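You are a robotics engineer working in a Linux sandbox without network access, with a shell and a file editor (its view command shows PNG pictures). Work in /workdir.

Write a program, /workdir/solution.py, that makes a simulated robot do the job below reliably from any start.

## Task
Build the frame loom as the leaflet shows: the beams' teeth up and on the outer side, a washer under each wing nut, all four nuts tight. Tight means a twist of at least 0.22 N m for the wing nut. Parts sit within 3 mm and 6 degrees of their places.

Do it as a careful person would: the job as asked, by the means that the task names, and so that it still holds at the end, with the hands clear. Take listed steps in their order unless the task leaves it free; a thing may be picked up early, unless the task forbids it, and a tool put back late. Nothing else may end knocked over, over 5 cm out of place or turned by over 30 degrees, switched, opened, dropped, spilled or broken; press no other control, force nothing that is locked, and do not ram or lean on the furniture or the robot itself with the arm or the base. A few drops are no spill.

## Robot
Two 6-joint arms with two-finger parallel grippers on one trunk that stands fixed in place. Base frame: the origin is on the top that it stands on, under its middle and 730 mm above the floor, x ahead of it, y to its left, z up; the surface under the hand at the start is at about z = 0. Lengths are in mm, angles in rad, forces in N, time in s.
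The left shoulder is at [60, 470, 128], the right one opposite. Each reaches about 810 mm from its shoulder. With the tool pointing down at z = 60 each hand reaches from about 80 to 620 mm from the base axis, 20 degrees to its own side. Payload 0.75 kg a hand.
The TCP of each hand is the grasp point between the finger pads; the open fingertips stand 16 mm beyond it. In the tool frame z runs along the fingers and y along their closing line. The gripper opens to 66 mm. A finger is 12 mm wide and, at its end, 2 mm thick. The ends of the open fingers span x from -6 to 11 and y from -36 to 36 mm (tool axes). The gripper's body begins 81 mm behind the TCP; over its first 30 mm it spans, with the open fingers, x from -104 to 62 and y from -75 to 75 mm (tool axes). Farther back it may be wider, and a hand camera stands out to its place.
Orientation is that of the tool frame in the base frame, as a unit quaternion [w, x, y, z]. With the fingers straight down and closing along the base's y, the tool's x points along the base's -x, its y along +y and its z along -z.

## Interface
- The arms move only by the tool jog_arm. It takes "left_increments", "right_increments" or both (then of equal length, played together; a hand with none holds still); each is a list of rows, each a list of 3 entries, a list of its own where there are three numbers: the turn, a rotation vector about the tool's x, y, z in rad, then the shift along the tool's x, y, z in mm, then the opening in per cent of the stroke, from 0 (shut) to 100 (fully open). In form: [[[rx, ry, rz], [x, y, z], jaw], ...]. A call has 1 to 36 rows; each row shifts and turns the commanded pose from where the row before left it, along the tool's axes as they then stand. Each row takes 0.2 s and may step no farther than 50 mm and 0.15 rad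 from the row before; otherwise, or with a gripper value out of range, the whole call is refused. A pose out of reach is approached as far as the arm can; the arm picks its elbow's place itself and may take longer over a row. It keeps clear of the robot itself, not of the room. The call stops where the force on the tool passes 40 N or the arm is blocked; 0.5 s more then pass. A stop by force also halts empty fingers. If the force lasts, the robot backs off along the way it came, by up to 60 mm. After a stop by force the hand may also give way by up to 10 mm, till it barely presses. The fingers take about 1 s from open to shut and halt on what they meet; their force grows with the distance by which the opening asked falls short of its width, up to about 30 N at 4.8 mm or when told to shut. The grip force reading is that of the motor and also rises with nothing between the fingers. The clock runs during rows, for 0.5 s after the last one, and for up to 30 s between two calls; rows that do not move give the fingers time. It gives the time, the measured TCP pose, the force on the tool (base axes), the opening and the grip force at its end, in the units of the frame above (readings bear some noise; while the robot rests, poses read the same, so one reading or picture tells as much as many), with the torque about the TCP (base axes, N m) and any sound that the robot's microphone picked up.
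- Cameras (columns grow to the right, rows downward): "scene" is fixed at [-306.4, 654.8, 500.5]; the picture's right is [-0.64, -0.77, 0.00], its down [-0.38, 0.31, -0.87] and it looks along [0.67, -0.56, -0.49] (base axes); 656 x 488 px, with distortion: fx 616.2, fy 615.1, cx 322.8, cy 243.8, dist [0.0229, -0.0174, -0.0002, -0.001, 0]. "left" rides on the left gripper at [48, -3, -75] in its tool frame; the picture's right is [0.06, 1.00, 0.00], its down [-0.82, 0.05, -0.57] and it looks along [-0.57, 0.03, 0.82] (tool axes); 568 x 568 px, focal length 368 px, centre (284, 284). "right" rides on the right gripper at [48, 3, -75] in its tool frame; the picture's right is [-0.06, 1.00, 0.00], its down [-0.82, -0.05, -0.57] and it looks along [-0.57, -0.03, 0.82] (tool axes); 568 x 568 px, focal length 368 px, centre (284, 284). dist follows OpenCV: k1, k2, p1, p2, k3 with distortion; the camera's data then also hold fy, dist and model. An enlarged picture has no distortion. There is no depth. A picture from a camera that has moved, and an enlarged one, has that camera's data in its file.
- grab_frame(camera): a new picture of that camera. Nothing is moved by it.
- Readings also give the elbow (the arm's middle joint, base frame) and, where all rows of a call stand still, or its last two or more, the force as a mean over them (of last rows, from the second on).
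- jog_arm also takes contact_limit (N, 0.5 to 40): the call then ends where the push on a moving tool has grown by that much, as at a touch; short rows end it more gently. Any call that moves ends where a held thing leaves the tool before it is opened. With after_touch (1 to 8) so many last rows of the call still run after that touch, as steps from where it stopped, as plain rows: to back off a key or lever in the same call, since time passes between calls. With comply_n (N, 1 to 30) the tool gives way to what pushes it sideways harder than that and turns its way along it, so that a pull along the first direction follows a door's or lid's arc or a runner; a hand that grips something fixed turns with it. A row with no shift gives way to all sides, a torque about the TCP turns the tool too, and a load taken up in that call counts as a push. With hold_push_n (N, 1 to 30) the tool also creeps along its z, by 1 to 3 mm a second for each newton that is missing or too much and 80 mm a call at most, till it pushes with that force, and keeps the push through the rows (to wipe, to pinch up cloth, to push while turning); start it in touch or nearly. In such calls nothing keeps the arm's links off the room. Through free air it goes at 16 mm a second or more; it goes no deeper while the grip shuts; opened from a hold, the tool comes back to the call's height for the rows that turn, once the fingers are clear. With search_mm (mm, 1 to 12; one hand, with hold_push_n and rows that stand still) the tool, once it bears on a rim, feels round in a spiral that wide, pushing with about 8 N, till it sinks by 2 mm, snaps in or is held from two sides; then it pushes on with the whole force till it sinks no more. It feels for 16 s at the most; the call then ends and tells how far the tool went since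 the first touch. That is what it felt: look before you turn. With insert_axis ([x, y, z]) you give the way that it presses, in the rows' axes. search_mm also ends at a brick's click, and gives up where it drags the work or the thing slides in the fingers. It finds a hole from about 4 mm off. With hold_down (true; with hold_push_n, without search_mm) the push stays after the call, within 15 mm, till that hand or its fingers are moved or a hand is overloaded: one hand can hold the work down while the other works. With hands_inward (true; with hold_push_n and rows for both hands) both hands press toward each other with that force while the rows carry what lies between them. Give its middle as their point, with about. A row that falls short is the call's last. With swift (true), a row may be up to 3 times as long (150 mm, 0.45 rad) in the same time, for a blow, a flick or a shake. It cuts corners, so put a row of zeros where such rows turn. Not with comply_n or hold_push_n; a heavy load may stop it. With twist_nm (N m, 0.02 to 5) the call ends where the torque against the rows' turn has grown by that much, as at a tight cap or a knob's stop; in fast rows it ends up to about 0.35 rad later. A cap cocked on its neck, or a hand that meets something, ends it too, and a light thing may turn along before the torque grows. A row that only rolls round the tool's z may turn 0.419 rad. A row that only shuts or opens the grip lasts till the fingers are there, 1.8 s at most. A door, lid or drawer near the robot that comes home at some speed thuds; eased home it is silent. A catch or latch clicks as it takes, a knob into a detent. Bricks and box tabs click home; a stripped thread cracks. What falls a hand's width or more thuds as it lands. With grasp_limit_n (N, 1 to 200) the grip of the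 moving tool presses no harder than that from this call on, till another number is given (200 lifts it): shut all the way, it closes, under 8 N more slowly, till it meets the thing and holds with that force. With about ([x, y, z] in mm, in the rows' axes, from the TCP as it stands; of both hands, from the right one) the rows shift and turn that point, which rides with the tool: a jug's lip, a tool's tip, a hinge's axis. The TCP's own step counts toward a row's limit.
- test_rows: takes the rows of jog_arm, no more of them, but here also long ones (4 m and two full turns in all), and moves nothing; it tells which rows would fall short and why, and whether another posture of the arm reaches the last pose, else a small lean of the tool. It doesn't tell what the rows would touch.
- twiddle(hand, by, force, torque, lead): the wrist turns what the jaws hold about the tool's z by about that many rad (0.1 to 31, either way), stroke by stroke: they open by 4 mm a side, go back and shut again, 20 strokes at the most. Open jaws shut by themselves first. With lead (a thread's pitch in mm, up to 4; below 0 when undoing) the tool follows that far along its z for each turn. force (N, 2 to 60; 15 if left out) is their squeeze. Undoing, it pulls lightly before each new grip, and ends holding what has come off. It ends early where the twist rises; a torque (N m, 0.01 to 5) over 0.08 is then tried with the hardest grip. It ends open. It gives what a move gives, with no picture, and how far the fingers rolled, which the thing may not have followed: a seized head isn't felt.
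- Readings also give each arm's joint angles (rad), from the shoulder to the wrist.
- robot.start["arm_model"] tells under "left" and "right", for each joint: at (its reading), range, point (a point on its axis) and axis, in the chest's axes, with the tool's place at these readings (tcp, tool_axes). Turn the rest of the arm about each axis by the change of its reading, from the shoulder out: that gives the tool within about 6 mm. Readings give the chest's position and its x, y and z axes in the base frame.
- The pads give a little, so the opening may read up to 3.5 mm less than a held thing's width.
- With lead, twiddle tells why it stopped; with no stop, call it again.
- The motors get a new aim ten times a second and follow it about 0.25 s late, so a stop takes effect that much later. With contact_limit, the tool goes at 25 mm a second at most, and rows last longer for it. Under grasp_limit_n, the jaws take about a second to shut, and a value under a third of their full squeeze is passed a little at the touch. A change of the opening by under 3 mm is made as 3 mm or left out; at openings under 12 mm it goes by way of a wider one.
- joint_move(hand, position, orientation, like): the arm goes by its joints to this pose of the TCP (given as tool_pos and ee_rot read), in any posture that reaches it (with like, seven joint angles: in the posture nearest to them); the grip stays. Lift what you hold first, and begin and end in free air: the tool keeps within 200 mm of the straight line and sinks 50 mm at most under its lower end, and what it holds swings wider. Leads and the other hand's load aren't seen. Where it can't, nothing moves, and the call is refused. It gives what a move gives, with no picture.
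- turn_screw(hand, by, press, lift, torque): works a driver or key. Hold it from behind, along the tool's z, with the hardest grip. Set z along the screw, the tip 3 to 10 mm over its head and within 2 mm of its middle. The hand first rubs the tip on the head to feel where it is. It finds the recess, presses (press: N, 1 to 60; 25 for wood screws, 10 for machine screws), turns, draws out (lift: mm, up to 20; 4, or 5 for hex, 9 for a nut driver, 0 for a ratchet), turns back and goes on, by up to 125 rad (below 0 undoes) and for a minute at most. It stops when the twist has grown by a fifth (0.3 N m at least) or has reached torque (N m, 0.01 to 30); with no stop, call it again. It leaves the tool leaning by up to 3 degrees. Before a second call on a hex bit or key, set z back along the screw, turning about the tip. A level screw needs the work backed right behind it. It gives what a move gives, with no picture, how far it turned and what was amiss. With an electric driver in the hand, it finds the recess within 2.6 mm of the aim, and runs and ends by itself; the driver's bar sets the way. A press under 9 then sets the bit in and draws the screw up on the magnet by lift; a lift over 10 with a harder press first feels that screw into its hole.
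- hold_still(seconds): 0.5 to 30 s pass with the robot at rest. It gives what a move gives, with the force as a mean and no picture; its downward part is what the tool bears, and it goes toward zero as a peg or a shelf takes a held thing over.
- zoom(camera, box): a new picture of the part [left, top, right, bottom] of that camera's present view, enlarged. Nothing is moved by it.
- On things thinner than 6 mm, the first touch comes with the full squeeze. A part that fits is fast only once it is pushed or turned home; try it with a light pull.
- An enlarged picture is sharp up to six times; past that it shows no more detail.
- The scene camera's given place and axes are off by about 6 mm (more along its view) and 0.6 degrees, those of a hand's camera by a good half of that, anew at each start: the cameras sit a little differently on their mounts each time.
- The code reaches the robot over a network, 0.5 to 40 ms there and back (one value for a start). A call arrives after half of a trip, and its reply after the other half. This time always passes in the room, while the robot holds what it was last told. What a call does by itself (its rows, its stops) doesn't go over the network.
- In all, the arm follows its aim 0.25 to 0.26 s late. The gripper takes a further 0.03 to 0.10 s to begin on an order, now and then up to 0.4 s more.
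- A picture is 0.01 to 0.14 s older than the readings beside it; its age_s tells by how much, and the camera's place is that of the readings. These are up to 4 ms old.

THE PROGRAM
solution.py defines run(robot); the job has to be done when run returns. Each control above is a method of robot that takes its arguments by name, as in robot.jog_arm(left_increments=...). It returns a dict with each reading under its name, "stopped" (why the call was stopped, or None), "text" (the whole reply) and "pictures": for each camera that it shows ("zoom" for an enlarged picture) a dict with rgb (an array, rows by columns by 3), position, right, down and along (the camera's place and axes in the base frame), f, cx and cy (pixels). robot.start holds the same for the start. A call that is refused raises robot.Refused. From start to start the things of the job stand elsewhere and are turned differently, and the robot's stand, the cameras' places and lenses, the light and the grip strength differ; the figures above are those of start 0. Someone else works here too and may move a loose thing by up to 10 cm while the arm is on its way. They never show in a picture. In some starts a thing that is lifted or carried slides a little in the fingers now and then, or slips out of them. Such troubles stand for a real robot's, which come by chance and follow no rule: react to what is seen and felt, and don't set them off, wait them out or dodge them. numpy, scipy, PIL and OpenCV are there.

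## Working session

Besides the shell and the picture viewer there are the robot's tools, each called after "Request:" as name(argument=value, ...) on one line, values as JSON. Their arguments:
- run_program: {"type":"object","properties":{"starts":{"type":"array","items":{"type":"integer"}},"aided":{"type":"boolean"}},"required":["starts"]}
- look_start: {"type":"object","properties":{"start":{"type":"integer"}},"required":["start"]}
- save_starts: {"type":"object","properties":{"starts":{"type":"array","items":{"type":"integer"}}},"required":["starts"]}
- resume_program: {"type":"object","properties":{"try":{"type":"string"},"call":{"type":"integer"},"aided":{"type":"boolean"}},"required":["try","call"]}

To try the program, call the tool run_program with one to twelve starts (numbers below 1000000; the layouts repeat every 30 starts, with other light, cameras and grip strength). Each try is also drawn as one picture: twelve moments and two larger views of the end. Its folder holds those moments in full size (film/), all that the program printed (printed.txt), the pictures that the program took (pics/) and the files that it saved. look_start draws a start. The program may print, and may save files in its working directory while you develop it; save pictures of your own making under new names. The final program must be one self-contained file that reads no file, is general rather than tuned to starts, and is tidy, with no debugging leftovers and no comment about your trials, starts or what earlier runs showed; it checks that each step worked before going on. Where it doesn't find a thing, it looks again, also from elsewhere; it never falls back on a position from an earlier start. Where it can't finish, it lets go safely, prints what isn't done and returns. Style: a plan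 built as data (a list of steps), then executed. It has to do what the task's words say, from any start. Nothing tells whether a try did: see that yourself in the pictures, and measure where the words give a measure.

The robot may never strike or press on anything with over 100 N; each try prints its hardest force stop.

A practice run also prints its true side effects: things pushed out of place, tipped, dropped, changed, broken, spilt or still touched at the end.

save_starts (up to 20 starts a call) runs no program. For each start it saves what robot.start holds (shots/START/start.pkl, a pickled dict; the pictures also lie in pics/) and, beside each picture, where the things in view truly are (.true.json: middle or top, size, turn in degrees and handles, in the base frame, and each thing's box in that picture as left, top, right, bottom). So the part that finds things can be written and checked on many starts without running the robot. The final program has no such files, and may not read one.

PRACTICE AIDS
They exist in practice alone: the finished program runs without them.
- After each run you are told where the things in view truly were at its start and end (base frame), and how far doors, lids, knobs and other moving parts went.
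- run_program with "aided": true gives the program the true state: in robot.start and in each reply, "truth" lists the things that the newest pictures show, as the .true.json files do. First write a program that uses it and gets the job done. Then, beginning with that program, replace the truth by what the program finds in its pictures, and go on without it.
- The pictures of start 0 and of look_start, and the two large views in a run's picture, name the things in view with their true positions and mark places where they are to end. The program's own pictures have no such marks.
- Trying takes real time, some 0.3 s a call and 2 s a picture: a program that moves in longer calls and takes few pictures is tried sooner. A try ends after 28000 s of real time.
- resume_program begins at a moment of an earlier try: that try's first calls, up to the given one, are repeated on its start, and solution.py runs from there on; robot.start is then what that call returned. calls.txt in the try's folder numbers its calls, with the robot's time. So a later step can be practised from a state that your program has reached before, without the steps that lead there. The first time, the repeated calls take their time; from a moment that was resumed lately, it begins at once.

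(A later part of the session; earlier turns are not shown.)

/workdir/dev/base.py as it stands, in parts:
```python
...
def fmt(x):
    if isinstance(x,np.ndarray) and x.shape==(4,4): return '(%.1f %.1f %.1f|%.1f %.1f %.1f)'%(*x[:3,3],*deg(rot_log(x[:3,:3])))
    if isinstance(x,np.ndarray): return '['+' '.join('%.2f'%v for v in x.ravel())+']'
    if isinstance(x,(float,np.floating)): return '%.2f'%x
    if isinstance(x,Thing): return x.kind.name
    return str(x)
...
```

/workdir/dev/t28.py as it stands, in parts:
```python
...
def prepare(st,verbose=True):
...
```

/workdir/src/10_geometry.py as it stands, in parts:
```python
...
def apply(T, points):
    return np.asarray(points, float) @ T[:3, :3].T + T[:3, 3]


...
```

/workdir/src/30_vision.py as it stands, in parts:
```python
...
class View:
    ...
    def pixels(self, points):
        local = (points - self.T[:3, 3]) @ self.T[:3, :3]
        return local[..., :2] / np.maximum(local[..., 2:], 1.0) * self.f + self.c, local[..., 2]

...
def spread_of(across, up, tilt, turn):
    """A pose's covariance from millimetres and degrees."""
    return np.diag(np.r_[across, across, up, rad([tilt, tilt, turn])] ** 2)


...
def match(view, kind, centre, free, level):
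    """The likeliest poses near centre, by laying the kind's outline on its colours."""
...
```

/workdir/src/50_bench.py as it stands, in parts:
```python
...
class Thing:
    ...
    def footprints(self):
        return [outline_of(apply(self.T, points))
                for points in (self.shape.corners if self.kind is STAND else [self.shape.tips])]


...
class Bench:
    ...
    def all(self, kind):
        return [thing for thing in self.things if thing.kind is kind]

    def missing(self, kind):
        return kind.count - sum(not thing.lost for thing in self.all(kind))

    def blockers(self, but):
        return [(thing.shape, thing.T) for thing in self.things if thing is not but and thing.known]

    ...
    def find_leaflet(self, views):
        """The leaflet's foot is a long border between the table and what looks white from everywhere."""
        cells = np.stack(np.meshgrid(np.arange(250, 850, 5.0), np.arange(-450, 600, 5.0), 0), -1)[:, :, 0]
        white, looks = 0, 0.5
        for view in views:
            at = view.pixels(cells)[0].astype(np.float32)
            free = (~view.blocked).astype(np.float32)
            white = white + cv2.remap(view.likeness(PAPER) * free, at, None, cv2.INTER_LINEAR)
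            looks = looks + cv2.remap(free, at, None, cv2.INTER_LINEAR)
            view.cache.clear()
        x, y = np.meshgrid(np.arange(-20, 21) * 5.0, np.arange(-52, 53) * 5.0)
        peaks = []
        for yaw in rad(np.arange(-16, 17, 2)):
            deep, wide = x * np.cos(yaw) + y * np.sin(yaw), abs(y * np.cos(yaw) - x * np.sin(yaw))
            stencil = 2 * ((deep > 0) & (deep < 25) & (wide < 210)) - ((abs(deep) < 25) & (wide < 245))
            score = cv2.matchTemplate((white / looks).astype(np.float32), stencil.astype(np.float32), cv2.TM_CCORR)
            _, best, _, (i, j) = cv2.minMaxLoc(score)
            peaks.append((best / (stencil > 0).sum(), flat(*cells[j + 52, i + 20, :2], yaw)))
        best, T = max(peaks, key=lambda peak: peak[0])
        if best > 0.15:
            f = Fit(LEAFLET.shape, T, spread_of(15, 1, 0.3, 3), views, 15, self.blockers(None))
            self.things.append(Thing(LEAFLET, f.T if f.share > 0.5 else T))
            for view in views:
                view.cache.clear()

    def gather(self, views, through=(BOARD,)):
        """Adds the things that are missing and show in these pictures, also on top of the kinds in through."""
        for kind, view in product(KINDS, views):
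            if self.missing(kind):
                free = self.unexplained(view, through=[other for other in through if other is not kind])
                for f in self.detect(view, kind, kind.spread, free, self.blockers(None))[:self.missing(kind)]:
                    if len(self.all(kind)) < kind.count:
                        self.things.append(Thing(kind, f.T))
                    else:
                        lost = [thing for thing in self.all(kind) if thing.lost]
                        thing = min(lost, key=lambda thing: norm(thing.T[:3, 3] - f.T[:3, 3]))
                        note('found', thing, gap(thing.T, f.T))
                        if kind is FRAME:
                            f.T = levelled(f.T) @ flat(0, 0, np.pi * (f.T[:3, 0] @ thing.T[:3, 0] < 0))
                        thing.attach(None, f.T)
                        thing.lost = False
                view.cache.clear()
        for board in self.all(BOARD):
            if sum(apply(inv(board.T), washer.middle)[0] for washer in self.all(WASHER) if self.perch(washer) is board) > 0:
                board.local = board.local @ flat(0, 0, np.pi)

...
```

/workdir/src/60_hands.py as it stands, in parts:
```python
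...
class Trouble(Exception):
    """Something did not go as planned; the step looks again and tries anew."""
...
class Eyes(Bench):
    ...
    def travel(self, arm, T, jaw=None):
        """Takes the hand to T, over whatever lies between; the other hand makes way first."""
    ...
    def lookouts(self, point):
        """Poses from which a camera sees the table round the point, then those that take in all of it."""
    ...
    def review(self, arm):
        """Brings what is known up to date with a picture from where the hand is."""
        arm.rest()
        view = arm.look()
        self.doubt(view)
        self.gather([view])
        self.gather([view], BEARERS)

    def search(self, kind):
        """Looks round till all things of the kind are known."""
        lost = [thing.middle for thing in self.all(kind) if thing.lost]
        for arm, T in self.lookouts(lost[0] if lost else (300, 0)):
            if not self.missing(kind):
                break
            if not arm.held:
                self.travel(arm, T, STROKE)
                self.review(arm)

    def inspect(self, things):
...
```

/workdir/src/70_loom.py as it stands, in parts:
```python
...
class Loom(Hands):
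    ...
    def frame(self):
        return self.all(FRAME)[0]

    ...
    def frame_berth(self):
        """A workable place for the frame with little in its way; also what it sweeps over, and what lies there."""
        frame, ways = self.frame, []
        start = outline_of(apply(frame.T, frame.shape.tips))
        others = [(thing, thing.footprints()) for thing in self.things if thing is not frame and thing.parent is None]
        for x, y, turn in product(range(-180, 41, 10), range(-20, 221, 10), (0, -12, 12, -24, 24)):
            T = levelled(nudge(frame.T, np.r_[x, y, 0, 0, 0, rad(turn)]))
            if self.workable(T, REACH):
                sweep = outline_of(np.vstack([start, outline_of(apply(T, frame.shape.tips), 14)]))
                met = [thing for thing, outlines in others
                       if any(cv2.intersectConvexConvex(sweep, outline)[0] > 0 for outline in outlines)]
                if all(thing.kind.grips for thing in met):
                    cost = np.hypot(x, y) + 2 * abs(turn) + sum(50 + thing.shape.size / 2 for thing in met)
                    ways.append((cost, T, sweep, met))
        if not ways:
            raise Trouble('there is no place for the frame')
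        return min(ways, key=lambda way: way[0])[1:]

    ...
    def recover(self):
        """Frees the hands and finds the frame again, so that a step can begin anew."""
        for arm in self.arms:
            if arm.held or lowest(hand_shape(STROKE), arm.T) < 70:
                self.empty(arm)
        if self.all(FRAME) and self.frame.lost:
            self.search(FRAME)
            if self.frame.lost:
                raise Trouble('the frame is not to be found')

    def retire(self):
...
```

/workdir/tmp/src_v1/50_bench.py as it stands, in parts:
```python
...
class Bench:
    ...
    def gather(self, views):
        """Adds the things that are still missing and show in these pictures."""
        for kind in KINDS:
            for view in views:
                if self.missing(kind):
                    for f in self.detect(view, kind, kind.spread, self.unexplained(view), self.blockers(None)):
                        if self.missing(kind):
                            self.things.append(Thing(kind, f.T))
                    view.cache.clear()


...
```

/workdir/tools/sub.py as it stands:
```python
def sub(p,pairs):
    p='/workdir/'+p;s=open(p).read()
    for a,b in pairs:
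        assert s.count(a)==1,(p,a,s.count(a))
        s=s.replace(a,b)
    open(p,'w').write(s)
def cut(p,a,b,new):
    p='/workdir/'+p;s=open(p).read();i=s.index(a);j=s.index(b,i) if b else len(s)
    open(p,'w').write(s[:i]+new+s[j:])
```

Request:
run_program(starts=[16,9,19,24,8,0])

```text
start 16: the program ran to its end; ended at 1507 s after 1131 calls; force stops 0; side effects: none; picture: runs/023_start16/film.png
truly, at the start (base frame, mm): loom frame middle [348.0, 164.0, 23.0], turned -81.0 degrees; warp beam middle [338.0, 369.0, 12.0], turned -89.0 degrees; warp beam middle [377.0, 435.0, 12.0], turned -83.0 degrees; washer middle [314.0, -107.0, 17.0], turned 82.0 degrees; washer middle [358.0, -113.0, 17.0], turned 82.0 degrees; washer middle [402.0, -118.0, 17.0], turned 82.0 degrees; washer middle [445.0, -124.0, 17.0], turned 82.0 degrees; heddle block middle [239.0, -37.0, 20.0], turned -13.0 degrees; heddle block middle [87.0, 57.0, 20.0], turned -19.0 degrees; heddle bar middle [384.0, 542.0, 12.0], turned 111.0 degrees; lease stick middle [135.0, 278.0, 5.0], turned -139.0 degrees; wing nut middle [211.0, -155.0, 7.0], turned 19.0 degrees; wing nut middle [129.0, -120.0, 7.0], turned -27.0 degrees; wing nut middle [315.0, -68.0, 9.0], turned -2.0 degrees; wing nut middle [94.0, -86.0, 7.0], turned 173.0 degrees; parts board middle [376.0, -147.0, 8.0], turned -98.0 degrees
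truly, at the end (base frame, mm): loom frame middle [328.0, 206.0, 23.0], turned -94.0 degrees; warp beam middle [335.0, 335.0, 31.0], turned 86.0 degrees; warp beam middle [320.0, 76.0, 31.0], turned -94.0 degrees; washer middle [404.0, 71.0, 37.0], turned -3.0 degrees; heddle block middle [241.0, 186.0, 40.0], turned 87.0 degrees; heddle block middle [411.0, 176.0, 40.0], turned 87.0 degrees; heddle bar middle [325.0, 181.0, 52.0], turned 87.0 degrees; lease stick middle [331.0, 266.0, 25.0], turned -94.0 degrees; wing nut middle [421.0, 330.0, 47.0], turned -120.0 degrees; wing nut middle [234.0, 82.0, 46.0], turned 22.0 degrees; wing nut middle [404.0, 71.0, 46.0], turned 57.0 degrees; wing nut middle [251.0, 341.0, 46.0], turned 144.0 degrees; kit box left lid wing middle [209.0, -496.0, 2.0], turned to 0.0 degrees (shut 90.0, open 0.0); kit box lid middle [320.0, -499.0, 2.0], turned to 0.0 degrees (shut 90.0, open 0.0); kit box lid flap middle [320.0, -408.0, 2.0], turned to 0.0 degrees (shut 90.0, open 0.0); kit box left back ear middle [199.0, -596.0, 2.0], turned to 0.0 degrees (shut 90.0, open 0.0)
truly, parts that move: kit box lid turns from 90 (shut) to 0 (open) degrees: 0 at the start, 0 to 0 on the way, 0 at the end; kit box left lid wing turns from 90 (shut) to 0 (open) degrees: 0 at the start, 0 to 0 on the way, 0 at the end; kit box lid flap turns from 90 (shut) to 0 (open) degrees: 0 at the start, 0 to 0 on the way, 0 at the end; kit box left back ear turns from 90 (shut) to 0 (open) degrees: 0 at the start, 0 to 0 on the way, 0 at the end
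wing nut 4: the wing nut does not lie as it seemed to

start 9: the program ran to its end; ended at 281 s after 228 calls; force stops 0; side effects: none; picture: runs/023_start9/film.png
truly, at the start (base frame, mm): loom frame middle [404.0, 103.0, 23.0], turned -93.0 degrees; warp beam middle [379.0, 294.0, 12.0], turned -92.0 degrees; warp beam middle [407.0, 374.0, 12.0], turned -88.0 degrees; washer middle [296.0, -119.0, 17.0], turned 87.0 degrees; washer middle [340.0, -121.0, 17.0], turned 87.0 degrees; washer middle [384.0, -123.0, 17.0], turned 87.0 degrees; washer middle [428.0, -126.0, 17.0], turned 87.0 degrees; heddle block middle [166.0, 201.0, 20.0], turned 33.0 degrees; heddle block middle [193.0, 37.0, 20.0], turned -93.0 degrees; heddle bar middle [392.0, 486.0, 12.0], turned -96.0 degrees; lease stick middle [243.0, 198.0, 5.0], turned 2.0 degrees; wing nut middle [264.0, 93.0, 6.0], turned 9.0 degrees; wing nut middle [194.0, -88.0, 7.0], turned -17.0 degrees; wing nut middle [532.0, -190.0, 7.0], turned -7.0 degrees; parts board middle [361.0, -154.0, 8.0], turned -93.0 degrees; leaflet middle [632.0, 87.0, 133.0], turned -91.0 degrees
truly, at the end (base frame, mm): loom frame middle [404.0, 103.0, 23.0], turned -93.0 degrees; warp beam middle [411.0, 233.0, 32.0], turned 86.0 degrees; warp beam middle [309.0, 357.0, 12.0], turned -68.0 degrees; washer middle [296.0, -119.0, 17.0], turned 87.0 degrees; washer middle [340.0, -121.0, 17.0], turned 87.0 degrees; washer middle [384.0, -123.0, 17.0], turned 87.0 degrees; washer middle [428.0, -126.0, 17.0], turned 87.0 degrees; heddle block middle [166.0, 201.0, 20.0], turned 33.0 degrees; heddle block middle [193.0, 37.0, 20.0], turned -93.0 degrees; heddle bar middle [392.0, 486.0, 12.0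], turned -96.0 degrees; lease stick middle [243.0, 198.0, 5.0], turned 2.0 degrees; wing nut middle [264.0, 93.0, 6.0], turned 9.0 degrees; wing nut middle [392.0, -197.0, 15.0], turned -69.0 degrees; wing nut middle [194.0, -88.0, 7.0], turned -17.0 degrees; wing nut middle [532.0, -190.0, 7.0], turned -7.0 degrees; kit box left lid wing middle [259.0, -546.0, 2.0], turned to 0.0 degrees (shut 90.0, open 0.0)
truly, parts that move: kit box left lid wing turns from 90 (shut) to 0 (open) degrees: 0 at the start, 0 to 0 on the way, 0 at the end; kit box lid turns from 90 (shut) to 0 (open) degrees: 0 at the start, 0 to 0 on the way, 0 at the end; kit box lid flap turns from 90 (shut) to 0 (open) degrees: 0 at the start, 0 to 0 on the way, 0 at the end
first warp beam: the warp beam is not where it was
frame within reach: stopped in row 8 (left hand): the held thing left the tool; the commanded pose is now the measured one
frame within reach: the warp beam is not where it was
frame within reach: the warp beam is not where it was
frame within reach: the warp beam is not where it was
frame within reach: the warp beam is not where it was
frame within reach: the warp beam is not where it was
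frame within reach: the warp beam is not where it was
frame within reach: the warp beam is not where it was
frame within reach: the warp beam is not where it was
frame within reach: the warp beam is not where it was
frame within reach: the warp beam is not where it was
frame within reach: the warp beam is not where it was
FAILED frame within reach

start 19: the program ran to its end; ended at 1701 s after 1223 calls; force stops 0; side effects: none; picture: runs/023_start19/film.png
truly, at the start (base frame, mm): loom frame middle [394.0, 126.0, 23.0], turned -89.0 degrees; warp beam middle [390.0, 309.0, 12.0], turned -90.0 degrees; warp beam middle [198.0, 203.0, 12.0], turned 3.0 degrees; washer middle [318.0, -129.0, 17.0], turned 100.0 degrees; washer middle [362.0, -121.0, 17.0], turned 100.0 degrees; washer middle [405.0, -113.0, 17.0], turned 100.0 degrees; washer middle [448.0, -105.0, 17.0], turned 100.0 degrees; heddle block middle [504.0, -290.0, 20.0], turned -10.0 degrees; heddle block middle [235.0, -140.0, 20.0], turned 45.0 degrees; heddle bar middle [500.0, 469.0, 12.0], turned 66.0 degrees; lease stick middle [265.0, 400.0, 5.0], turned 75.0 degrees; wing nut middle [226.0, -254.0, 7.0], turned -36.0 degrees; wing nut middle [352.0, -238.0, 7.0], turned 173.0 degrees; wing nut middle [333.0, -84.0, 9.0], turned -107.0 degrees; wing nut middle [196.0, -52.0, 7.0], turned 31.0 degrees; parts board middle [389.0, -149.0, 8.0], turned -80.0 degrees
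truly, at the end (base frame, mm): loom frame middle [358.0, 231.0, 23.0], turned -91.0 degrees; warp beam middle [360.0, 361.0, 31.0], turned 89.0 degrees; warp beam middle [355.0, 102.0, 31.0], turned -91.0 degrees; washer middle [270.0, 103.0, 37.0], turned -34.0 degrees; washer middle [445.0, 359.0, 37.0], turned -176.0 degrees; washer middle [275.0, 363.0, 37.0], turned -128.0 degrees; washer middle [439.0, 100.0, 37.0], turned -89.0 degrees; heddle block middle [442.0, 204.0, 40.0], turned -91.0 degrees; heddle block middle [272.0, 208.0, 40.0], turned 89.0 degrees; heddle bar middle [355.0, 207.0, 52.0], turned 89.0 degrees; lease stick middle [360.0, 291.0, 25.0], turned -91.0 degrees; wing nut middle [270.0, 103.0, 46.0], turned 28.0 degrees; wing nut middle [440.0, 99.0, 46.0], turned -112.0 degrees; wing nut middle [276.0, 363.0, 46.0], turned 148.0 degrees; wing nut middle [446.0, 359.0, 46.0], turned -92.0 degrees; kit box left lid wing middle [259.0, -546.0, 2.0], turned to 0.0 degrees (shut 90.0, open 0.0)
truly, parts that move: kit box lid flap turns from 90 (shut) to 0 (open) degrees: 0 at the start, 0 to 0 on the way, 0 at the end; kit box left lid wing turns from 90 (shut) to 0 (open) degrees: 0 at the start, 0 to 0 on the way, 0 at the end
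wing nut 4: the wing nut does not lie as it seemed to
wing nut 4: there is no room to take the wing nut
wing nut 4: the wing nut does not lie as it seemed to

start 24: the program ran to its end; ended at 1667 s after 1228 calls; force stops 0; side effects: none; picture: runs/023_start24/film.png
truly, at the start (base frame, mm): loom frame middle [402.0, 106.0, 23.0], turned -86.0 degrees; warp beam middle [393.0, 320.0, 12.0], turned -90.0 degrees; warp beam middle [440.0, 374.0, 12.0], turned -94.0 degrees; washer middle [370.0, -122.0, 17.0], turned 87.0 degrees; washer middle [414.0, -125.0, 17.0], turned 87.0 degrees; washer middle [458.0, -127.0, 17.0], turned 87.0 degrees; washer middle [501.0, -129.0, 17.0], turned 87.0 degrees; heddle block middle [276.0, -264.0, 20.0], turned -52.0 degrees; heddle block middle [122.0, -116.0, 20.0], turned 84.0 degrees; heddle bar middle [406.0, 447.0, 12.0], turned -80.0 degrees; lease stick middle [184.0, 60.0, 5.0], turned -170.0 degrees; wing nut middle [381.0, -79.0, 7.0], turned -155.0 degrees; wing nut middle [202.0, -103.0, 7.0], turned 112.0 degrees; wing nut middle [243.0, -125.0, 7.0], turned -95.0 degrees; wing nut middle [263.0, 16.0, 7.0], turned -78.0 degrees; parts board middle [434.0, -158.0, 8.0], turned -93.0 degrees
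truly, at the end (base frame, mm): loom frame middle [331.0, 186.0, 23.0], turned -100.0 degrees; warp beam middle [353.0, 314.0, 31.0], turned 80.0 degrees; warp beam middle [308.0, 58.0, 31.0], turned -100.0 degrees; washer middle [269.0, 328.0, 37.0], turned -160.0 degrees; washer middle [225.0, 72.0, 37.0], turned -40.0 degrees; washer middle [392.0, 44.0, 37.0], turned -129.0 degrees; heddle block middle [410.0, 147.0, 40.0], turned 80.0 degrees; heddle block middle [242.0, 176.0, 40.0], turned -100.0 degrees; heddle bar middle [326.0, 161.0, 52.0], turned -100.0 degrees; lease stick middle [341.0, 245.0, 25.0], turned -100.0 degrees; wing nut middle [225.0, 72.0, 46.0], turned -159.0 degrees; wing nut middle [436.0, 300.0, 46.0], turned -136.0 degrees; wing nut middle [392.0, 43.0, 47.0], turned 53.0 degrees; wing nut middle [269.0, 328.0, 46.0], turned 142.0 degrees; kit box left lid wing middle [260.0, -546.0, 2.0], turned to 0.0 degrees (shut 90.0, open 0.0); kit box lid flap middle [370.0, -458.0, 2.0], turned to 0.0 degrees (shut 90.0, open 0.0)
truly, parts that move: kit box lid flap turns from 90 (shut) to 0 (open) degrees: 0 at the start, 0 to 0 on the way, 0 at the end; kit box left lid wing turns from 90 (shut) to 0 (open) degrees: 0 at the start, 0 to 0 on the way, 0 at the end
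wing nut 1: there is no room to take the wing nut
wing nut 3: the wing nut does not lie as it seemed to
wing nut 3: there is no room to take the wing nut
wing nut 4: the wing nut does not lie as it seemed to

start 8: the program ran to its end; ended at 1675 s after 1267 calls; force stops 0; side effects: none; picture: runs/023_start8/film.png
truly, at the start (base frame, mm): loom frame middle [389.0, 99.0, 23.0], turned -92.0 degrees; warp beam middle [230.0, 287.0, 12.0], turned -4.0 degrees; warp beam middle [424.0, 396.0, 12.0], turned -99.0 degrees; washer middle [362.0, -107.0, 17.0], turned 80.0 degrees; washer middle [405.0, -115.0, 17.0], turned 80.0 degrees; washer middle [449.0, -122.0, 17.0], turned 80.0 degrees; washer middle [492.0, -130.0, 17.0], turned 80.0 degrees; heddle block middle [225.0, -83.0, 20.0], turned 129.0 degrees; heddle block middle [217.0, -245.0, 20.0], turned 179.0 degrees; heddle bar middle [425.0, 477.0, 12.0], turned 88.0 degrees; lease stick middle [124.0, 30.0, 5.0], turned 22.0 degrees; wing nut middle [298.0, -192.0, 7.0], turned 18.0 degrees; wing nut middle [402.0, -210.0, 15.0], turned 15.0 degrees; wing nut middle [557.0, -189.0, 7.0], turned 109.0 degrees; parts board middle [422.0, -150.0, 8.0], turned -100.0 degrees; leaflet middle [631.0, 100.0, 133.0], turned -91.0 degrees
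truly, at the end (base frame, mm): loom frame middle [309.0, 169.0, 23.0], turned -106.0 degrees; warp beam middle [345.0, 294.0, 31.0], turned 74.0 degrees; warp beam middle [274.0, 44.0, 31.0], turned -106.0 degrees; washer middle [264.0, 317.0, 37.0], turned -18.0 degrees; washer middle [427.0, 270.0, 37.0], turned -44.0 degrees; washer middle [192.0, 68.0, 37.0], turned -46.0 degrees; washer middle [355.0, 20.0, 37.0], turned -17.0 degrees; heddle block middle [220.0, 168.0, 40.0], turned -106.0 degrees; heddle block middle [384.0, 121.0, 40.0], turned 74.0 degrees; heddle bar middle [302.0, 145.0, 52.0], turned 74.0 degrees; lease stick middle [326.0, 226.0, 25.0], turned 74.0 degrees; wing nut middle [263.0, 317.0, 47.0], turned -43.0 degrees; wing nut middle [427.0, 270.0, 46.0], turned 45.0 degrees; wing nut middle [192.0, 67.0, 47.0], turned -165.0 degrees; wing nut middle [355.0, 20.0, 47.0], turned -130.0 degrees; kit box left lid wing middle [260.0, -546.0, 2.0], turned to 0.0 degrees (shut 90.0, open 0.0)
truly, parts that move: kit box left lid wing turns from 90 (shut) to 0 (open) degrees: 0 at the start, 0 to 0 on the way, 0 at the end; kit box lid flap turns from 90 (shut) to 0 (open) degrees: 0 at the start, 0 to 0 on the way, 0 at the end
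first warp beam: the warp beam is not where it was
wing nut 1: the wing nut does not lie as it seemed to
wing nut 2: the wing nut does not lie as it seemed to
wing nut 4: the wing nut does not lie as it seemed to
wing nut 4: stopped in row 1 (right hand): the held thing left the tool; the commanded pose is now the measured one
wing nut 4: the wing nut does not lie as it seemed to

start 0: the program ran to its end; ended at 1518 s after 1108 calls; force stops 0; side effects: none; picture: runs/023_start0/film.png
truly, at the start (base frame, mm): loom frame middle [405.0, 100.0, 23.0], turned -92.0 degrees; warp beam middle [321.0, 314.0, 12.0], turned -90.0 degrees; warp beam middle [390.0, 371.0, 12.0], turned -90.0 degrees; washer middle [353.0, -146.0, 17.0], turned 94.0 degrees; washer middle [397.0, -143.0, 17.0], turned 94.0 degrees; washer middle [441.0, -141.0, 17.0], turned 94.0 degrees; washer middle [485.0, -138.0, 17.0], turned 94.0 degrees; heddle block middle [164.0, 61.0, 20.0], turned 94.0 degrees; heddle block middle [343.0, -306.0, 20.0], turned 170.0 degrees; heddle bar middle [331.0, 468.0, 12.0], turned 92.0 degrees; lease stick middle [141.0, 254.0, 5.0], turned -85.0 degrees; wing nut middle [204.0, -230.0, 7.0], turned 175.0 degrees; wing nut middle [549.0, -191.0, 7.0], turned -97.0 degrees; wing nut middle [275.0, -212.0, 7.0], turned 120.0 degrees; wing nut middle [249.0, 9.0, 7.0], turned 92.0 degrees; parts board middle [421.0, -174.0, 8.0], turned -86.0 degrees
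truly, at the end (base frame, mm): loom frame middle [356.0, 217.0, 23.0], turned -95.0 degrees; warp beam middle [367.0, 346.0, 31.0], turned 85.0 degrees; warp beam middle [344.0, 88.0, 31.0], turned -95.0 degrees; washer middle [283.0, 354.0, 37.0], turned -154.0 degrees; washer middle [452.0, 339.0, 37.0], turned 143.0 degrees; washer middle [260.0, 95.0, 37.0], turned -36.0 degrees; washer middle [429.0, 81.0, 37.0], turned 175.0 degrees; heddle block middle [269.0, 200.0, 40.0], turned -95.0 degrees; heddle block middle [439.0, 184.0, 40.0], turned -95.0 degrees; heddle bar middle [354.0, 191.0, 52.0], turned 85.0 degrees; lease stick middle [362.0, 277.0, 25.0], turned -95.0 degrees; wing nut middle [260.0, 95.0, 46.0], turned -156.0 degrees; wing nut middle [452.0, 339.0, 46.0], turned -125.0 degrees; wing nut middle [283.0, 354.0, 46.0], turned 146.0 degrees; wing nut middle [429.0, 80.0, 47.0], turned 63.0 degrees; kit box left lid wing middle [260.0, -546.0, 2.0], turned to 0.0 degrees (shut 90.0, open 0.0)
truly, parts that move: kit box left lid wing turns from 90 (shut) to 0 (open) degrees: 0 at the start, 0 to 0 on the way, 0 at the end; kit box lid flap turns from 90 (shut) to 0 (open) degrees: 0 at the start, 0 to 0 on the way, 0 at the end
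wing nut 1: the wing nut does not lie as it seemed to
wing nut 3: the wing nut does not lie as it seemed to
wing nut 4: the wing nut does not lie as it seemed to
```

```bash
cd /workdir; grep -v "creep" runs/023_start9/log.txt | cut -c1-220 | head -90; for r in runs/023_*; do grep SAVED $r/log.txt | tail -1; done
```

```text
90 t143 SAVED 0 cpu 8 rss 307
90 t143 missing []
90 t143 STEP first warp beam
90 t143 travel left (387.0 295.5 64.7|-3.6 -180.0 0.1) room 14.00 1
93 t151 fit warp beam share 0.16 78 [1.69 -1.45 0.01 -0.01 0.01 1.58]
95 t152 found warp beam [29.19 6.32 -0.04 0.01 0.01 0.03]
95 t152 TROUBLE first warp beam the warp beam is not where it was 
98 t155 travel left (416.3 301.8 64.7|1.2 180.0 0.4) room 14.00 1
101 t156 fit warp beam share 0.87 369 [0.43 0.09 -0.10 -0.05 -0.00 -0.02]
106 t162 grip error (-0.5 -0.2 -0.5|0.0 -0.1 -0.1)
107 t163 opening 28.90 30
107 t163 travel left (414.5 251.2 86.6|-179.9 5.0 0.1) room 14.00 2
111 t170 fit warp beam share 0.74 278 [-0.01 -0.37 -0.01 0.03 -0.05 -0.16]
111 t170 in hand (3.6 0.4 19.6|127.4 -127.1 -0.2)
112 t170 fit frame share 1.00 125 [-0.67 -0.27 -0.48 0.01 0.01 -0.00]
117 t175 ALIGN 0.43
118 t177 PECK warp beam (0, 0) 5.74 [-0.50 -0.30 -0.60]
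119 t180 HOME 0 0.42 [-1.00 -0.20 3.30]
124 t183 fit frame share 0.55 100 [0.13 0.29 0.30 -0.04 -0.05 0.08]
124 t183 fit frame share 0.68 123 [-0.25 0.11 -0.03 -0.14 0.18 -0.00]
124 t183 fit warp beam share 0.80 292 [-0.28 0.04 0.58 -0.18 -0.04 -0.17]
124 t183 CONFIRM warp beam True (0.0 0.3 0.6|-0.0 0.2 -0.2) 20.00
124 t183 SAVED 1 cpu 9 rss 307
124 t183 STEP frame within reach
124 t183 FRAME (409.0 105.1 -0.5|-0.3 0.0 -93.2) -> (389.0 265.1 0.0|0.0 0.0 -93.2) warp beam wing nut
124 t183 MOVE warp beam left [411.35 375.98 11.60] -> (198.0 378.0 0.0|-0.0 0.0 -28.0)
124 t183 travel left (414.5 376.0 64.6|3.1 -180.0 -0.4) room 14.00 1
128 t194 fit warp beam share 0.87 369 [0.24 0.21 -0.28 -0.08 0.40 0.18]
133 t199 grip error (0.2 -0.6 -0.4|0.0 0.1 0.4)
134 t200 opening 28.90 30
134 t200 travel left (199.2 380.3 41.7|92.6 -154.2 0.1) room 14.00 1
136 t203 TROUBLE frame within reach stopped in row 8 (left hand): the held thing left the tool; the commanded pose is now the measured one 
139 t206 FRAME (409.0 105.1 -0.5|-0.3 0.0 -93.2) -> (389.0 265.1 0.0|0.0 0.0 -93.2) warp beam wing nut
139 t206 MOVE warp beam left [263.31 366.88 13.17] -> (210.0 378.0 0.0|-0.0 0.0 -16.7)
139 t206 travel left (261.1 364.8 66.2|-167.3 -66.3 0.0) room 14.00 1
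142 t212 fit warp beam share 0.01 6 [1.35 -1.32 0.07 -0.00 0.01 3.08]
144 t213 TROUBLE frame within reach the warp beam is not where it was 
147 t216 FRAME (409.0 105.1 -0.5|-0.3 0.0 -93.2) -> (389.0 265.1 0.0|0.0 0.0 -93.2) warp beam wing nut
147 t216 MOVE warp beam left [263.31 366.88 13.17] -> (210.0 378.0 0.0|-0.0 0.0 -16.7)
147 t216 travel left (261.1 364.8 66.2|-167.3 -66.3 0.0) room 14.00 1
150 t218 fit warp beam share 0.01 6 [1.45 -1.44 0.10 -0.01 0.01 3.10]
152 t219 TROUBLE frame within reach the warp beam is not where it was 
155 t222 FRAME (409.0 105.1 -0.5|-0.3 0.0 -93.2) -> (389.0 265.1 0.0|0.0 0.0 -93.2) warp beam wing nut
155 t222 MOVE warp beam left [263.31 366.88 13.17] -> (210.0 378.0 0.0|-0.0 0.0 -16.7)
155 t222 travel left (261.1 364.8 66.2|-167.3 -66.3 0.0) room 14.00 1
158 t224 fit warp beam share 0.01 6 [1.37 -1.33 0.07 -0.00 0.01 3.28]
160 t225 TROUBLE frame within reach the warp beam is not where it was 
163 t228 FRAME (409.0 105.1 -0.5|-0.3 0.0 -93.2) -> (389.0 265.1 0.0|0.0 0.0 -93.2) warp beam wing nut
163 t228 MOVE warp beam left [263.31 366.88 13.17] -> (210.0 378.0 0.0|-0.0 0.0 -16.7)
163 t228 travel left (261.1 364.8 66.2|-167.3 -66.3 0.0) room 14.00 1
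166 t230 fit warp beam share 0.01 6 [1.70 -1.68 -0.01 0.00 0.00 2.19]
168 t231 TROUBLE frame within reach the warp beam is not where it was 
171 t234 FRAME (409.0 105.1 -0.5|-0.3 0.0 -93.2) -> (389.0 265.1 0.0|0.0 0.0 -93.2) warp beam wing nut
171 t234 MOVE warp beam left [263.31 366.88 13.17] -> (210.0 378.0 0.0|-0.0 0.0 -16.7)
171 t234 travel left (261.1 364.8 66.2|-167.3 -66.3 0.0) room 14.00 1
174 t236 fit warp beam share 0.01 6 [1.58 -1.57 0.06 -0.00 0.01 3.01]
176 t237 TROUBLE frame within reach the warp beam is not where it was 
179 t240 FRAME (409.0 105.1 -0.5|-0.3 0.0 -93.2) -> (389.0 265.1 0.0|0.0 0.0 -93.2) warp beam wing nut
179 t240 MOVE warp beam left [263.31 366.88 13.17] -> (210.0 378.0 0.0|-0.0 0.0 -16.7)
179 t240 travel left (261.1 364.8 66.2|-167.3 -66.3 0.0) room 14.00 1
182 t242 fit warp beam share 0.01 6 [1.55 -1.51 0.08 -0.00 0.01 3.00]
184 t242 TROUBLE frame within reach the warp beam is not where it was 
187 t246 FRAME (409.0 105.1 -0.5|-0.3 0.0 -93.2) -> (389.0 265.1 0.0|0.0 0.0 -93.2) warp beam wing nut
187 t246 MOVE warp beam left [263.31 366.88 13.17] -> (210.0 378.0 0.0|-0.0 0.0 -16.7)
187 t246 travel left (261.1 364.8 66.2|-167.3 -66.3 0.0) room 14.00 1
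190 t247 fit warp beam share 0.01 5 [1.45 -1.40 0.03 -0.00 0.00 3.02]
192 t248 TROUBLE frame within reach the warp beam is not where it was 
195 t251 FRAME (409.0 105.1 -0.5|-0.3 0.0 -93.2) -> (389.0 265.1 0.0|0.0 0.0 -93.2) warp beam wing nut
195 t251 MOVE warp beam left [263.31 366.88 13.17] -> (210.0 378.0 0.0|-0.0 0.0 -16.7)
195 t251 travel left (261.1 364.8 66.2|-167.3 -66.3 0.0) room 14.00 1
198 t254 fit warp beam share 0.01 6 [2.13 -2.09 -0.07 0.01 -0.00 2.05]
200 t254 TROUBLE frame within reach the warp beam is not where it was 
203 t258 FRAME (409.0 105.1 -0.5|-0.3 0.0 -93.2) -> (389.0 265.1 0.0|0.0 0.0 -93.2) warp beam wing nut
203 t258 MOVE warp beam left [263.31 366.88 13.17] -> (210.0 378.0 0.0|-0.0 0.0 -16.7)
203 t258 travel left (261.1 364.8 66.2|-167.3 -66.3 0.0) room 14.00 1
206 t259 fit warp beam share 0.02 7 [1.56 -1.52 0.06 -0.00 0.01 3.03]
208 t260 TROUBLE frame within reach the warp beam is not where it was 
211 t263 FRAME (409.0 105.1 -0.5|-0.3 0.0 -93.2) -> (389.0 265.1 0.0|0.0 0.0 -93.2) warp beam wing nut
211 t263 MOVE warp beam left [263.31 366.88 13.17] -> (210.0 378.0 0.0|-0.0 0.0 -16.7)
211 t263 travel left (261.1 364.8 66.2|-167.3 -66.3 0.0) room 14.00 1
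214 t266 fit warp beam share 0.02 7 [1.35 -1.32 0.09 -0.01 0.01 3.18]
216 t266 TROUBLE frame within reach the warp beam is not where it was 
219 t269 FRAME (409.0 105.1 -0.5|-0.3 0.0 -93.2) -> (389.0 265.1 0.0|0.0 0.0 -93.2) warp beam wing nut
219 t269 MOVE warp beam left [263.31 366.88 13.17] -> (210.0 378.0 0.0|-0.0 0.0 -16.7)
219 t269 travel left (261.1 364.8 66.2|-167.3 -66.3 0.0) room 14.00 1
222 t272 fit warp beam share 0.01 6 [1.71 -1.70 0.01 0.00 0.00 2.45]
224 t272 TROUBLE frame within reach the warp beam is not where it was 
227 t275 travel left (260.0 470.0 230.0|0.0 -180.0 0.0) room 14.00 1
1107 t1515 SAVED 15 cpu 26 rss 314
1130 t1504 SAVED 15 cpu 27 rss 298
1222 t1699 SAVED 15 cpu 33 rss 307
1227 t1664 SAVED 15 cpu 30 rss 291
1266 t1673 SAVED 15 cpu 34 rss 307
124 t183 SAVED 1 cpu 9 rss 307
```

```bash
cd /workdir; cat > tools/sum.py <<'E'
import sys,glob,re,collections
for r in sorted(glob.glob('/workdir/runs/%s_*'%sys.argv[1])):
    L=open(r+'/log.txt').read().splitlines()
    pe=collections.defaultdict(list);n=0;tw=[];last=None
    for l in L:
        m=re.match(r'\d+ t\d+ PECK (.*?) \(',l)
        if m: n+=1;k=m.group(1)
        if ' CONFIRM' in l and n: pe[k].append(n);n=0
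        if ' TWIST ' in l: last=(last or [])+[l.split()[4]]
        if ' CONFIRM' in l and last: tw.append('/'.join(last[-2:]));last=None
    c=lambda w:sum((' %s '%w) in l for l in L)
    print(r.split('/')[-1],L[-1].split()[:2],'pecks',' '.join(k.split()[-1]+':'+','.join(map(str,v)) for k,v in pe.items()),'| tw',' '.join(tw),'| stand',c('STAND'),'move',c('MOVE'),'drag',c('DRAG'),'trouble',c('TROUBLE'))
E
python3 tools/sum.py 023; grep -v "creep\|travel" runs/023_start8/log.txt | awk '/STEP wing nut 4/,/STEP lease/' | grep -v "STROKE\|TWIST" | cut -c1-200
```

```text
023_start0 ['1107', 't1515'] pecks beam:1,1 washer:1,1,1,1 nut:1,1,1,1 stick:1 block:1,2 bar:1 | tw 0.32/0.40 0.33/0.37 0.32/0.35 0.28/0.36 | stand 6 move 3 drag 0 trouble 3
023_start16 ['1130', 't1504'] pecks beam:1,1 washer:1,1,3,1 nut:1,1,1,1 stick:1 block:1,1 bar:1 | tw 0.33/0.44 0.34/0.38 0.28/0.47 0.32/0.37 | stand 4 move 2 drag 1 trouble 1
023_start19 ['1222', 't1699'] pecks beam:2,1 washer:1,1,1,3 nut:1,1,1,1 stick:1 block:1,1 bar:1 | tw 0.32/0.36 0.30/0.40 0.31/0.39 0.32/0.41 | stand 7 move 5 drag 0 trouble 3
023_start24 ['1227', 't1664'] pecks beam:1,1 washer:1,1,1,2 nut:1,1,1,1 stick:1 block:1,1 bar:1 | tw 0.31/0.37 0.37/0.42 0.33/0.38 0.28/0.37 | stand 6 move 7 drag 0 trouble 4
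023_start8 ['1266', 't1673'] pecks beam:2,2 washer:5,1,1,1 nut:1,2,1,1 stick:1 block:2,1 bar:2 | tw 0.30/0.36 0.30/0.37 0.32/0.36 0.29/0.36 | stand 7 move 6 drag 0 trouble 6
023_start9 ['227', 't275'] pecks beam:1 | tw  | stand 0 move 12 drag 0 trouble 13
917 t1220 STEP wing nut 4
917 t1220 MOVE wing nut right [556.76 -185.34 6.98] -> (545.0 -213.1 7.0|89.9 5.0 5.0)
921 t1232 fit wing nut share 0.90 235 [-0.44 -0.35 -0.04 28.43 9.18 11.71]
921 t1232 TROUBLE wing nut 4 the wing nut does not lie as it seemed to 
924 t1235 MOVE wing nut right [555.87 -183.75 6.51] -> (531.1 -225.5 7.0|89.1 14.7 14.7)
927 t1242 fit wing nut share 0.85 248 [0.64 0.69 -0.46 -10.66 -6.78 -0.04]
932 t1248 grip error (-3.4 -1.4 -0.4|0.5 -0.7 0.0)
933 t1249 opening 8.60 10
938 t1254 fit wing nut share 0.92 274 [-1.21 0.02 -0.10 5.15 -15.16 2.81]
938 t1254 in hand (23.9 -4.8 5.3|-46.0 -73.8 106.1)
944 t1261 STAND wing nut right 36.00 16.00 grip 1 [534.97 -236.84 7.00] -> (195.5 -6.0 1.9|12.6 12.6 89.4)
947 t1265 fit wing nut share 0.77 177 [-2.26 -0.19 -0.13 9.03 -16.58 2.33]
952 t1271 grip error (-0.3 -1.1 -0.8|0.0 0.6 0.2)
953 t1272 TROUBLE wing nut 4 stopped in row 1 (right hand): the held thing left the tool; the commanded pose is now the measured one 
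956 t1275 STAND wing nut right -36.00 18.79 grip 1 [533.25 -236.81 6.29] -> (200.5 -7.4 2.2|7.9 -19.9 -99.8)
959 t1281 fit wing nut share 0.90 234 [10.96 6.86 -7.38 -92.11 -18.63 -16.10]
959 t1281 TROUBLE wing nut 4 the wing nut does not lie as it seemed to 
962 t1284 MOVE wing nut right [539.80 -218.80 8.50] -> (198.0 6.0 0.0|0.0 0.0 19.6)
965 t1288 fit wing nut share 0.79 227 [0.42 -1.16 0.48 -0.27 1.47 0.12]
970 t1293 grip error (2.2 -0.4 0.9|-0.1 0.7 0.0)
971 t1294 opening 12.80 14
976 t1300 fit wing nut share 0.95 231 [1.20 0.42 -0.48 0.50 0.24 0.11]
976 t1300 in hand (-0.2 -0.0 17.3|-0.2 -179.8 0.5)
986 t1316 fit wing nut share 0.87 256 [-0.42 1.02 0.39 0.85 0.30 -179.99]
991 t1322 grip error (0.0 0.6 0.2|-0.3 0.2 -0.2)
992 t1323 opening 12.80 14
997 t1337 fit wing nut share 0.94 226 [0.04 0.18 -0.46 -0.07 0.55 0.26]
997 t1337 in hand (0.3 -0.0 16.9|179.5 -0.2 0.0)
998 t1337 fit frame share 0.99 134 [0.02 0.05 0.23 -0.28 -0.26 -0.07]
1003 t1342 ALIGN 0.78
1004 t1344 PECK wing nut (0, 0) 1.86 [0.40 -0.30 10.90]
1006 t1345 fit wing nut share 0.92 220 [0.09 0.12 0.55 -1.04 -0.68 3.13]
1006 t1345 in hand (0.2 -0.1 16.4|-179.5 5.1 1.2)
1007 t1345 fit frame share 0.99 190 [0.04 -0.81 0.13 -0.11 0.05 -0.06]
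1007 t1345 CENTRED [-0.02 0.29 -1.66]
1013 t1352 fit frame share 0.99 93 [0.27 0.34 0.66 0.12 -0.06 0.08]
1014 t1352 fit wing nut share 0.81 231 [-0.04 0.13 0.03 1.43 0.23 0.01]
1014 t1352 CONFIRM wing nut True (0.1 0.1 0.0|0.5 -1.4 0.0) 43.02
1080 t1465 fit frame share 0.99 69 [-0.94 0.49 -0.96 -0.02 0.06 -0.56]
1082 t1466 fit frame share 0.94 73 [0.15 -0.02 0.19 -0.01 -0.03 -0.10]
1084 t1467 fit frame share 1.00 75 [-0.19 0.16 -0.25 -0.01 0.02 0.02]
1090 t1471 fit frame share 0.96 101 [0.52 0.50 -0.05 0.04 -0.03 -0.19]
1091 t1471 fit wing nut share 0.78 251 [-0.15 0.04 0.03 -0.57 0.74 -0.01]
1091 t1471 CONFIRM wing nut True (-0.1 0.1 0.0|0.2 0.9 -0.0) 38.20
1091 t1471 SAVED 11 cpu 32 rss 307
1091 t1471 STEP lease stick
```

```bash
cd /workdir; python3 - <<'E'
exec(open('/workdir/tools/sub.py').read())
sub('src/70_loom.py',[("""        if self.all(FRAME) and self.frame.lost:
            self.search(FRAME)
            if self.frame.lost:
                raise Trouble('the frame is not to be found')
""","""        for kind in KINDS:
            if any(thing.lost and thing.tried['search'] < 2 for thing in self.all(kind)):
                self.search(kind)
        if self.missing(FRAME):
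            raise Trouble('the frame is not to be found')
"""),
('''"""Frees the hands and finds the frame again, so that a step can begin anew."""''','''"""Frees the hands and looks for what has got lost, so that a step can begin anew."""'''),
("""        others = [(thing, thing.footprints()) for thing in self.things if thing is not frame and thing.parent is None]
""","""        others = [(thing, thing.footprints()) for thing in self.things
                  if thing is not frame and thing.parent is None and thing.known]
""")])
sub('src/60_hands.py',[("""        lost = [thing.middle for thing in self.all(kind) if thing.lost]
        for arm, T in self.lookouts(lost[0] if lost else (300, 0)):
            if not self.missing(kind):
                break
            if not arm.held:
                self.travel(arm, T, STROKE)
                self.review(arm)
""","""        lost = [thing for thing in self.all(kind) if thing.lost]
        for arm, T in self.lookouts(lost[0].middle if lost else (300, 0)):
            if not self.missing(kind):
                return
            if not arm.held:
                self.travel(arm, T, STROKE)
                self.review(arm)
        for thing in lost:
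            thing.tried['search'] += thing.lost
""")])
sub('src/50_bench.py',[("""            f = Fit(LEAFLET.shape, T, spread_of(15, 1, 0.3, 3), views, 15, self.blockers(None))
""","""            foot = apply(T, np.linspace(-210 * EY, 210 * EY, 15))
            views = sorted(views, key=lambda view: (abs(view.pixels(foot)[0] - view.c) > view.c).any(1).sum())[:10]
            f = Fit(LEAFLET.shape, T, spread_of(15, 1, 0.3, 3), views, 15, self.blockers(None))
""")])
E
cat dev/t28.py | head -30; cat dev/fake.py | head -70
```

```text
exec(open('/workdir/dev/base.py').read())
def prepare(st,verbose=True):
    run=f'012_start{st}';truth,start=pickle.load(open(f'runs/{run}/truth.pkl','rb'))
    class R: pass
    R.start=start;b=Bench();A={};V={};t=time.time()
    for side in ('left','right'):
        a=A[side]=Arm(R,side);a.grey=loadviews(run,'survey',a)[0].grey
        V[side]=loadviews(run,'survey',a);b.sight_fingers(a,V[side])
        for v in V[side]: b.sight_marks(a,v,(FRAME,STICK,BAR) if side=='left' else (BOARD,FRAME,STICK))
    res=calibrate(b.sights)
    if verbose: print(st,'%.1fs'%(time.time()-t),[round(x[1],2) for x in TRACE if x[0]=='finger'][-2:],' '.join('%s%.0f'%(s.thing.kind.name[:1] if s.thing else '\nF',r) for s,r in zip(b.sights,res)))
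    return b,A,[A[s].place(v) for s in A for v in V[s]],truth
if __name__=='__main__':
  for st in map(int,sys.argv[1:]):
    b,A,V,truth=prepare(st,False);t=time.time();TRACE.clear();b.find_leaflet(V);b.gather(V);print(st,'%.1fs'%(time.time()-t),end=' ')
    for t in b.things[1:]:
        g=min([u for u in truth if u['name'].endswith(t.kind.name)] or [dict(centre=(0,0,0),yaw=0)],key=lambda u:norm(t.middle-u['centre']));print(t.kind.name.split()[-1][:3],*(t.middle-g['centre']).round().astype(int),'/%d'%round(deg(wrap(yaw_of(t.T)-rad(g['yaw'])))),end='; ')
    print('MISSING',[k.name for k in KINDS if b.missing(k)])
exec(open('/workdir/dev/base.py').read())
def note(what,*a):
    if what in('MOVE','STAND','FRAME','DRAG'): LOG.append(what[0]+':'+(a[0].kind.name.split()[-1]+a[1][0]+('%d/%d/%d'%(a[2],a[3],a[5]) if what=='STAND' else '') if what!='FRAME' else '%d,%d,%d'%(*(a[2][:2,3]-a[0][:2,3]),deg(wrap(yaw_of(a[2])-yaw_of(a[0]))))))
    if what=='travel' and a[3]<10: LOG.append('room%.0f'%a[3])
LOG=[]
def layout(st):
    T=[]
    for c in('scene','left','right'):
        for t in json.load(open(f'/workdir/shots/{st}/pics/000_{c}.true.json'))['things']:
            if not any(u['name']==t['name'] and norm(np.subtract(u['centre'],t['centre']))<3 for u in T): T.append(t)
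    return T
class FArm(Arm):
    def play(s,rows,**o): s.q=s.aim.copy();s.opening=s.jaw if s.jaw else s.pending;CALLS[0]+=1
    @staticmethod
    def friction(q): return np.zeros(6)
CALLS=[0]
class Fake(Loom):
    def __init__(s,st,rng=None):
        class R: pass
        R.start=pickle.load(open(f'/workdir/shots/{st}/start.pkl','rb'));R.last={'left_force':[0]}
        Bench.__init__(s);s.robot=R;s.left,s.right=s.arms=FArm(R,'left'),FArm(R,'right')
        for t in layout(st):
            for k in KINDS:
                if t['name'].endswith(k.name):
                    rest=k.rests[1] if k is NUT else k.rests[0];z=16 if k is WASHER else 8 if k is NUT and t['centre'][2]>12 else 0
                    s.things.append(Thing(k,flat(*t['centre'][:2],rad(t['yaw']),z)@rest))
        F=s.frame;F.local=levelled(F.T);B=s.all(BOARD)[0];B.local=levelled(B.T)
        s.things.append(Thing(LEAFLET,flat(max(482,apply(F.T,F.shape.tips)[:,0].max()+6),F.T[1,3]+12,0)));s.gather([])
        for a in s.arms: a.swing(a.solve(station(a,*PARKED)),jaw=STROKE)
    def pick(s,h): h.arm.pending=h.grip.width;Loom.pick(s,h)
    def locate(s,*a): pass
    def locate_held(s,*a): return True
    def locate_frame(s,*a): pass
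    def fit(s,*a): return True
    def search(s,k): LOG.append('SEARCH')
FArm.look=lambda *a:None
Fake.centred=lambda *a:True
Fake.confirm=lambda s,seat:setattr(seat.part,'local',min(seat.poses,key=lambda p:norm(gap(p,seat.part.local)[3:])))
Fake.tighten=Fake.mount
_put=Loom.put
def put(s,arm,place,base=None,**o):
    if base: LOG.append('p')
    _put(s,arm,place,base,**o)
Fake.put=put
if __name__=='__main__':
  for st in map(int,sys.argv[1:]):
    LOG.clear();CALLS[0]=0;j=Fake(st);t=time.time()
    for name,f,a in plan(j):
        if a and not j.loose(a[0].kind): continue
        try: f(*a)
        except (Trouble,Stopped) as e: LOG.append('TROUBLE '+name+' '+str(e));break
    print(st,'%.0fs'%(time.time()-t),CALLS[0],' '.join(LOG).replace('M:washerr','w'),flush=True)
```

```bash
cd /workdir; cat > dev/t40.py <<'E'
exec(open('/workdir/dev/t28.py').read().split("if __name__")[0])
import resource
for st in map(int,sys.argv[1:]):
    b,A,V,truth=prepare(st,False);b.find_leaflet(V);L=b.all(LEAFLET)
    print(st,fmt(L[0].T) if L else None,L and L[0].middle,[(u['centre'],u['yaw']) for u in truth if u['name']=='leaflet'],resource.getrusage(0).ru_maxrss/1e3)
E
python3 dev/t40.py 1 8 9 10 11 12 14 15 19 21 24
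```

```text
1 (533.0 101.2 1.8|-0.0 0.1 -1.4) [609.6   99.32 134.92] [([635.0, 98.0, 133.0], -91.0)] 194.416
8 (532.4 106.3 1.9|0.1 -0.0 -0.5) [608.84 105.38 135.17] [([631.0, 100.0, 133.0], -91.0)] 227.668
9 (541.4 92.9 1.5|0.1 0.1 -1.0) [618.06  91.29 134.69] [([632.0, 87.0, 133.0], -91.0)] 236.616
10 (532.2 21.4 1.8|0.1 0.1 0.5) [608.91  21.96 134.92] [] 249.828
11 (530.4 109.5 1.6|-0.0 -0.1 -3.9) [606.57 104.39 134.91] [([631.0, 112.0, 133.0], -93.0)] 257.464Traceback (most recent call last):
  File "/workdir/dev/t40.py", line 4, in <module>
    b,A,V,truth=prepare(st,False);b.find_leaflet(V);L=b.all(LEAFLET)
                ~~~~~~~^^^^^^^^^^
  File "<string>", line 3, in prepare
FileNotFoundError: [Errno 2] No such file or directory: 'runs/012_start12/truth.pkl'
```

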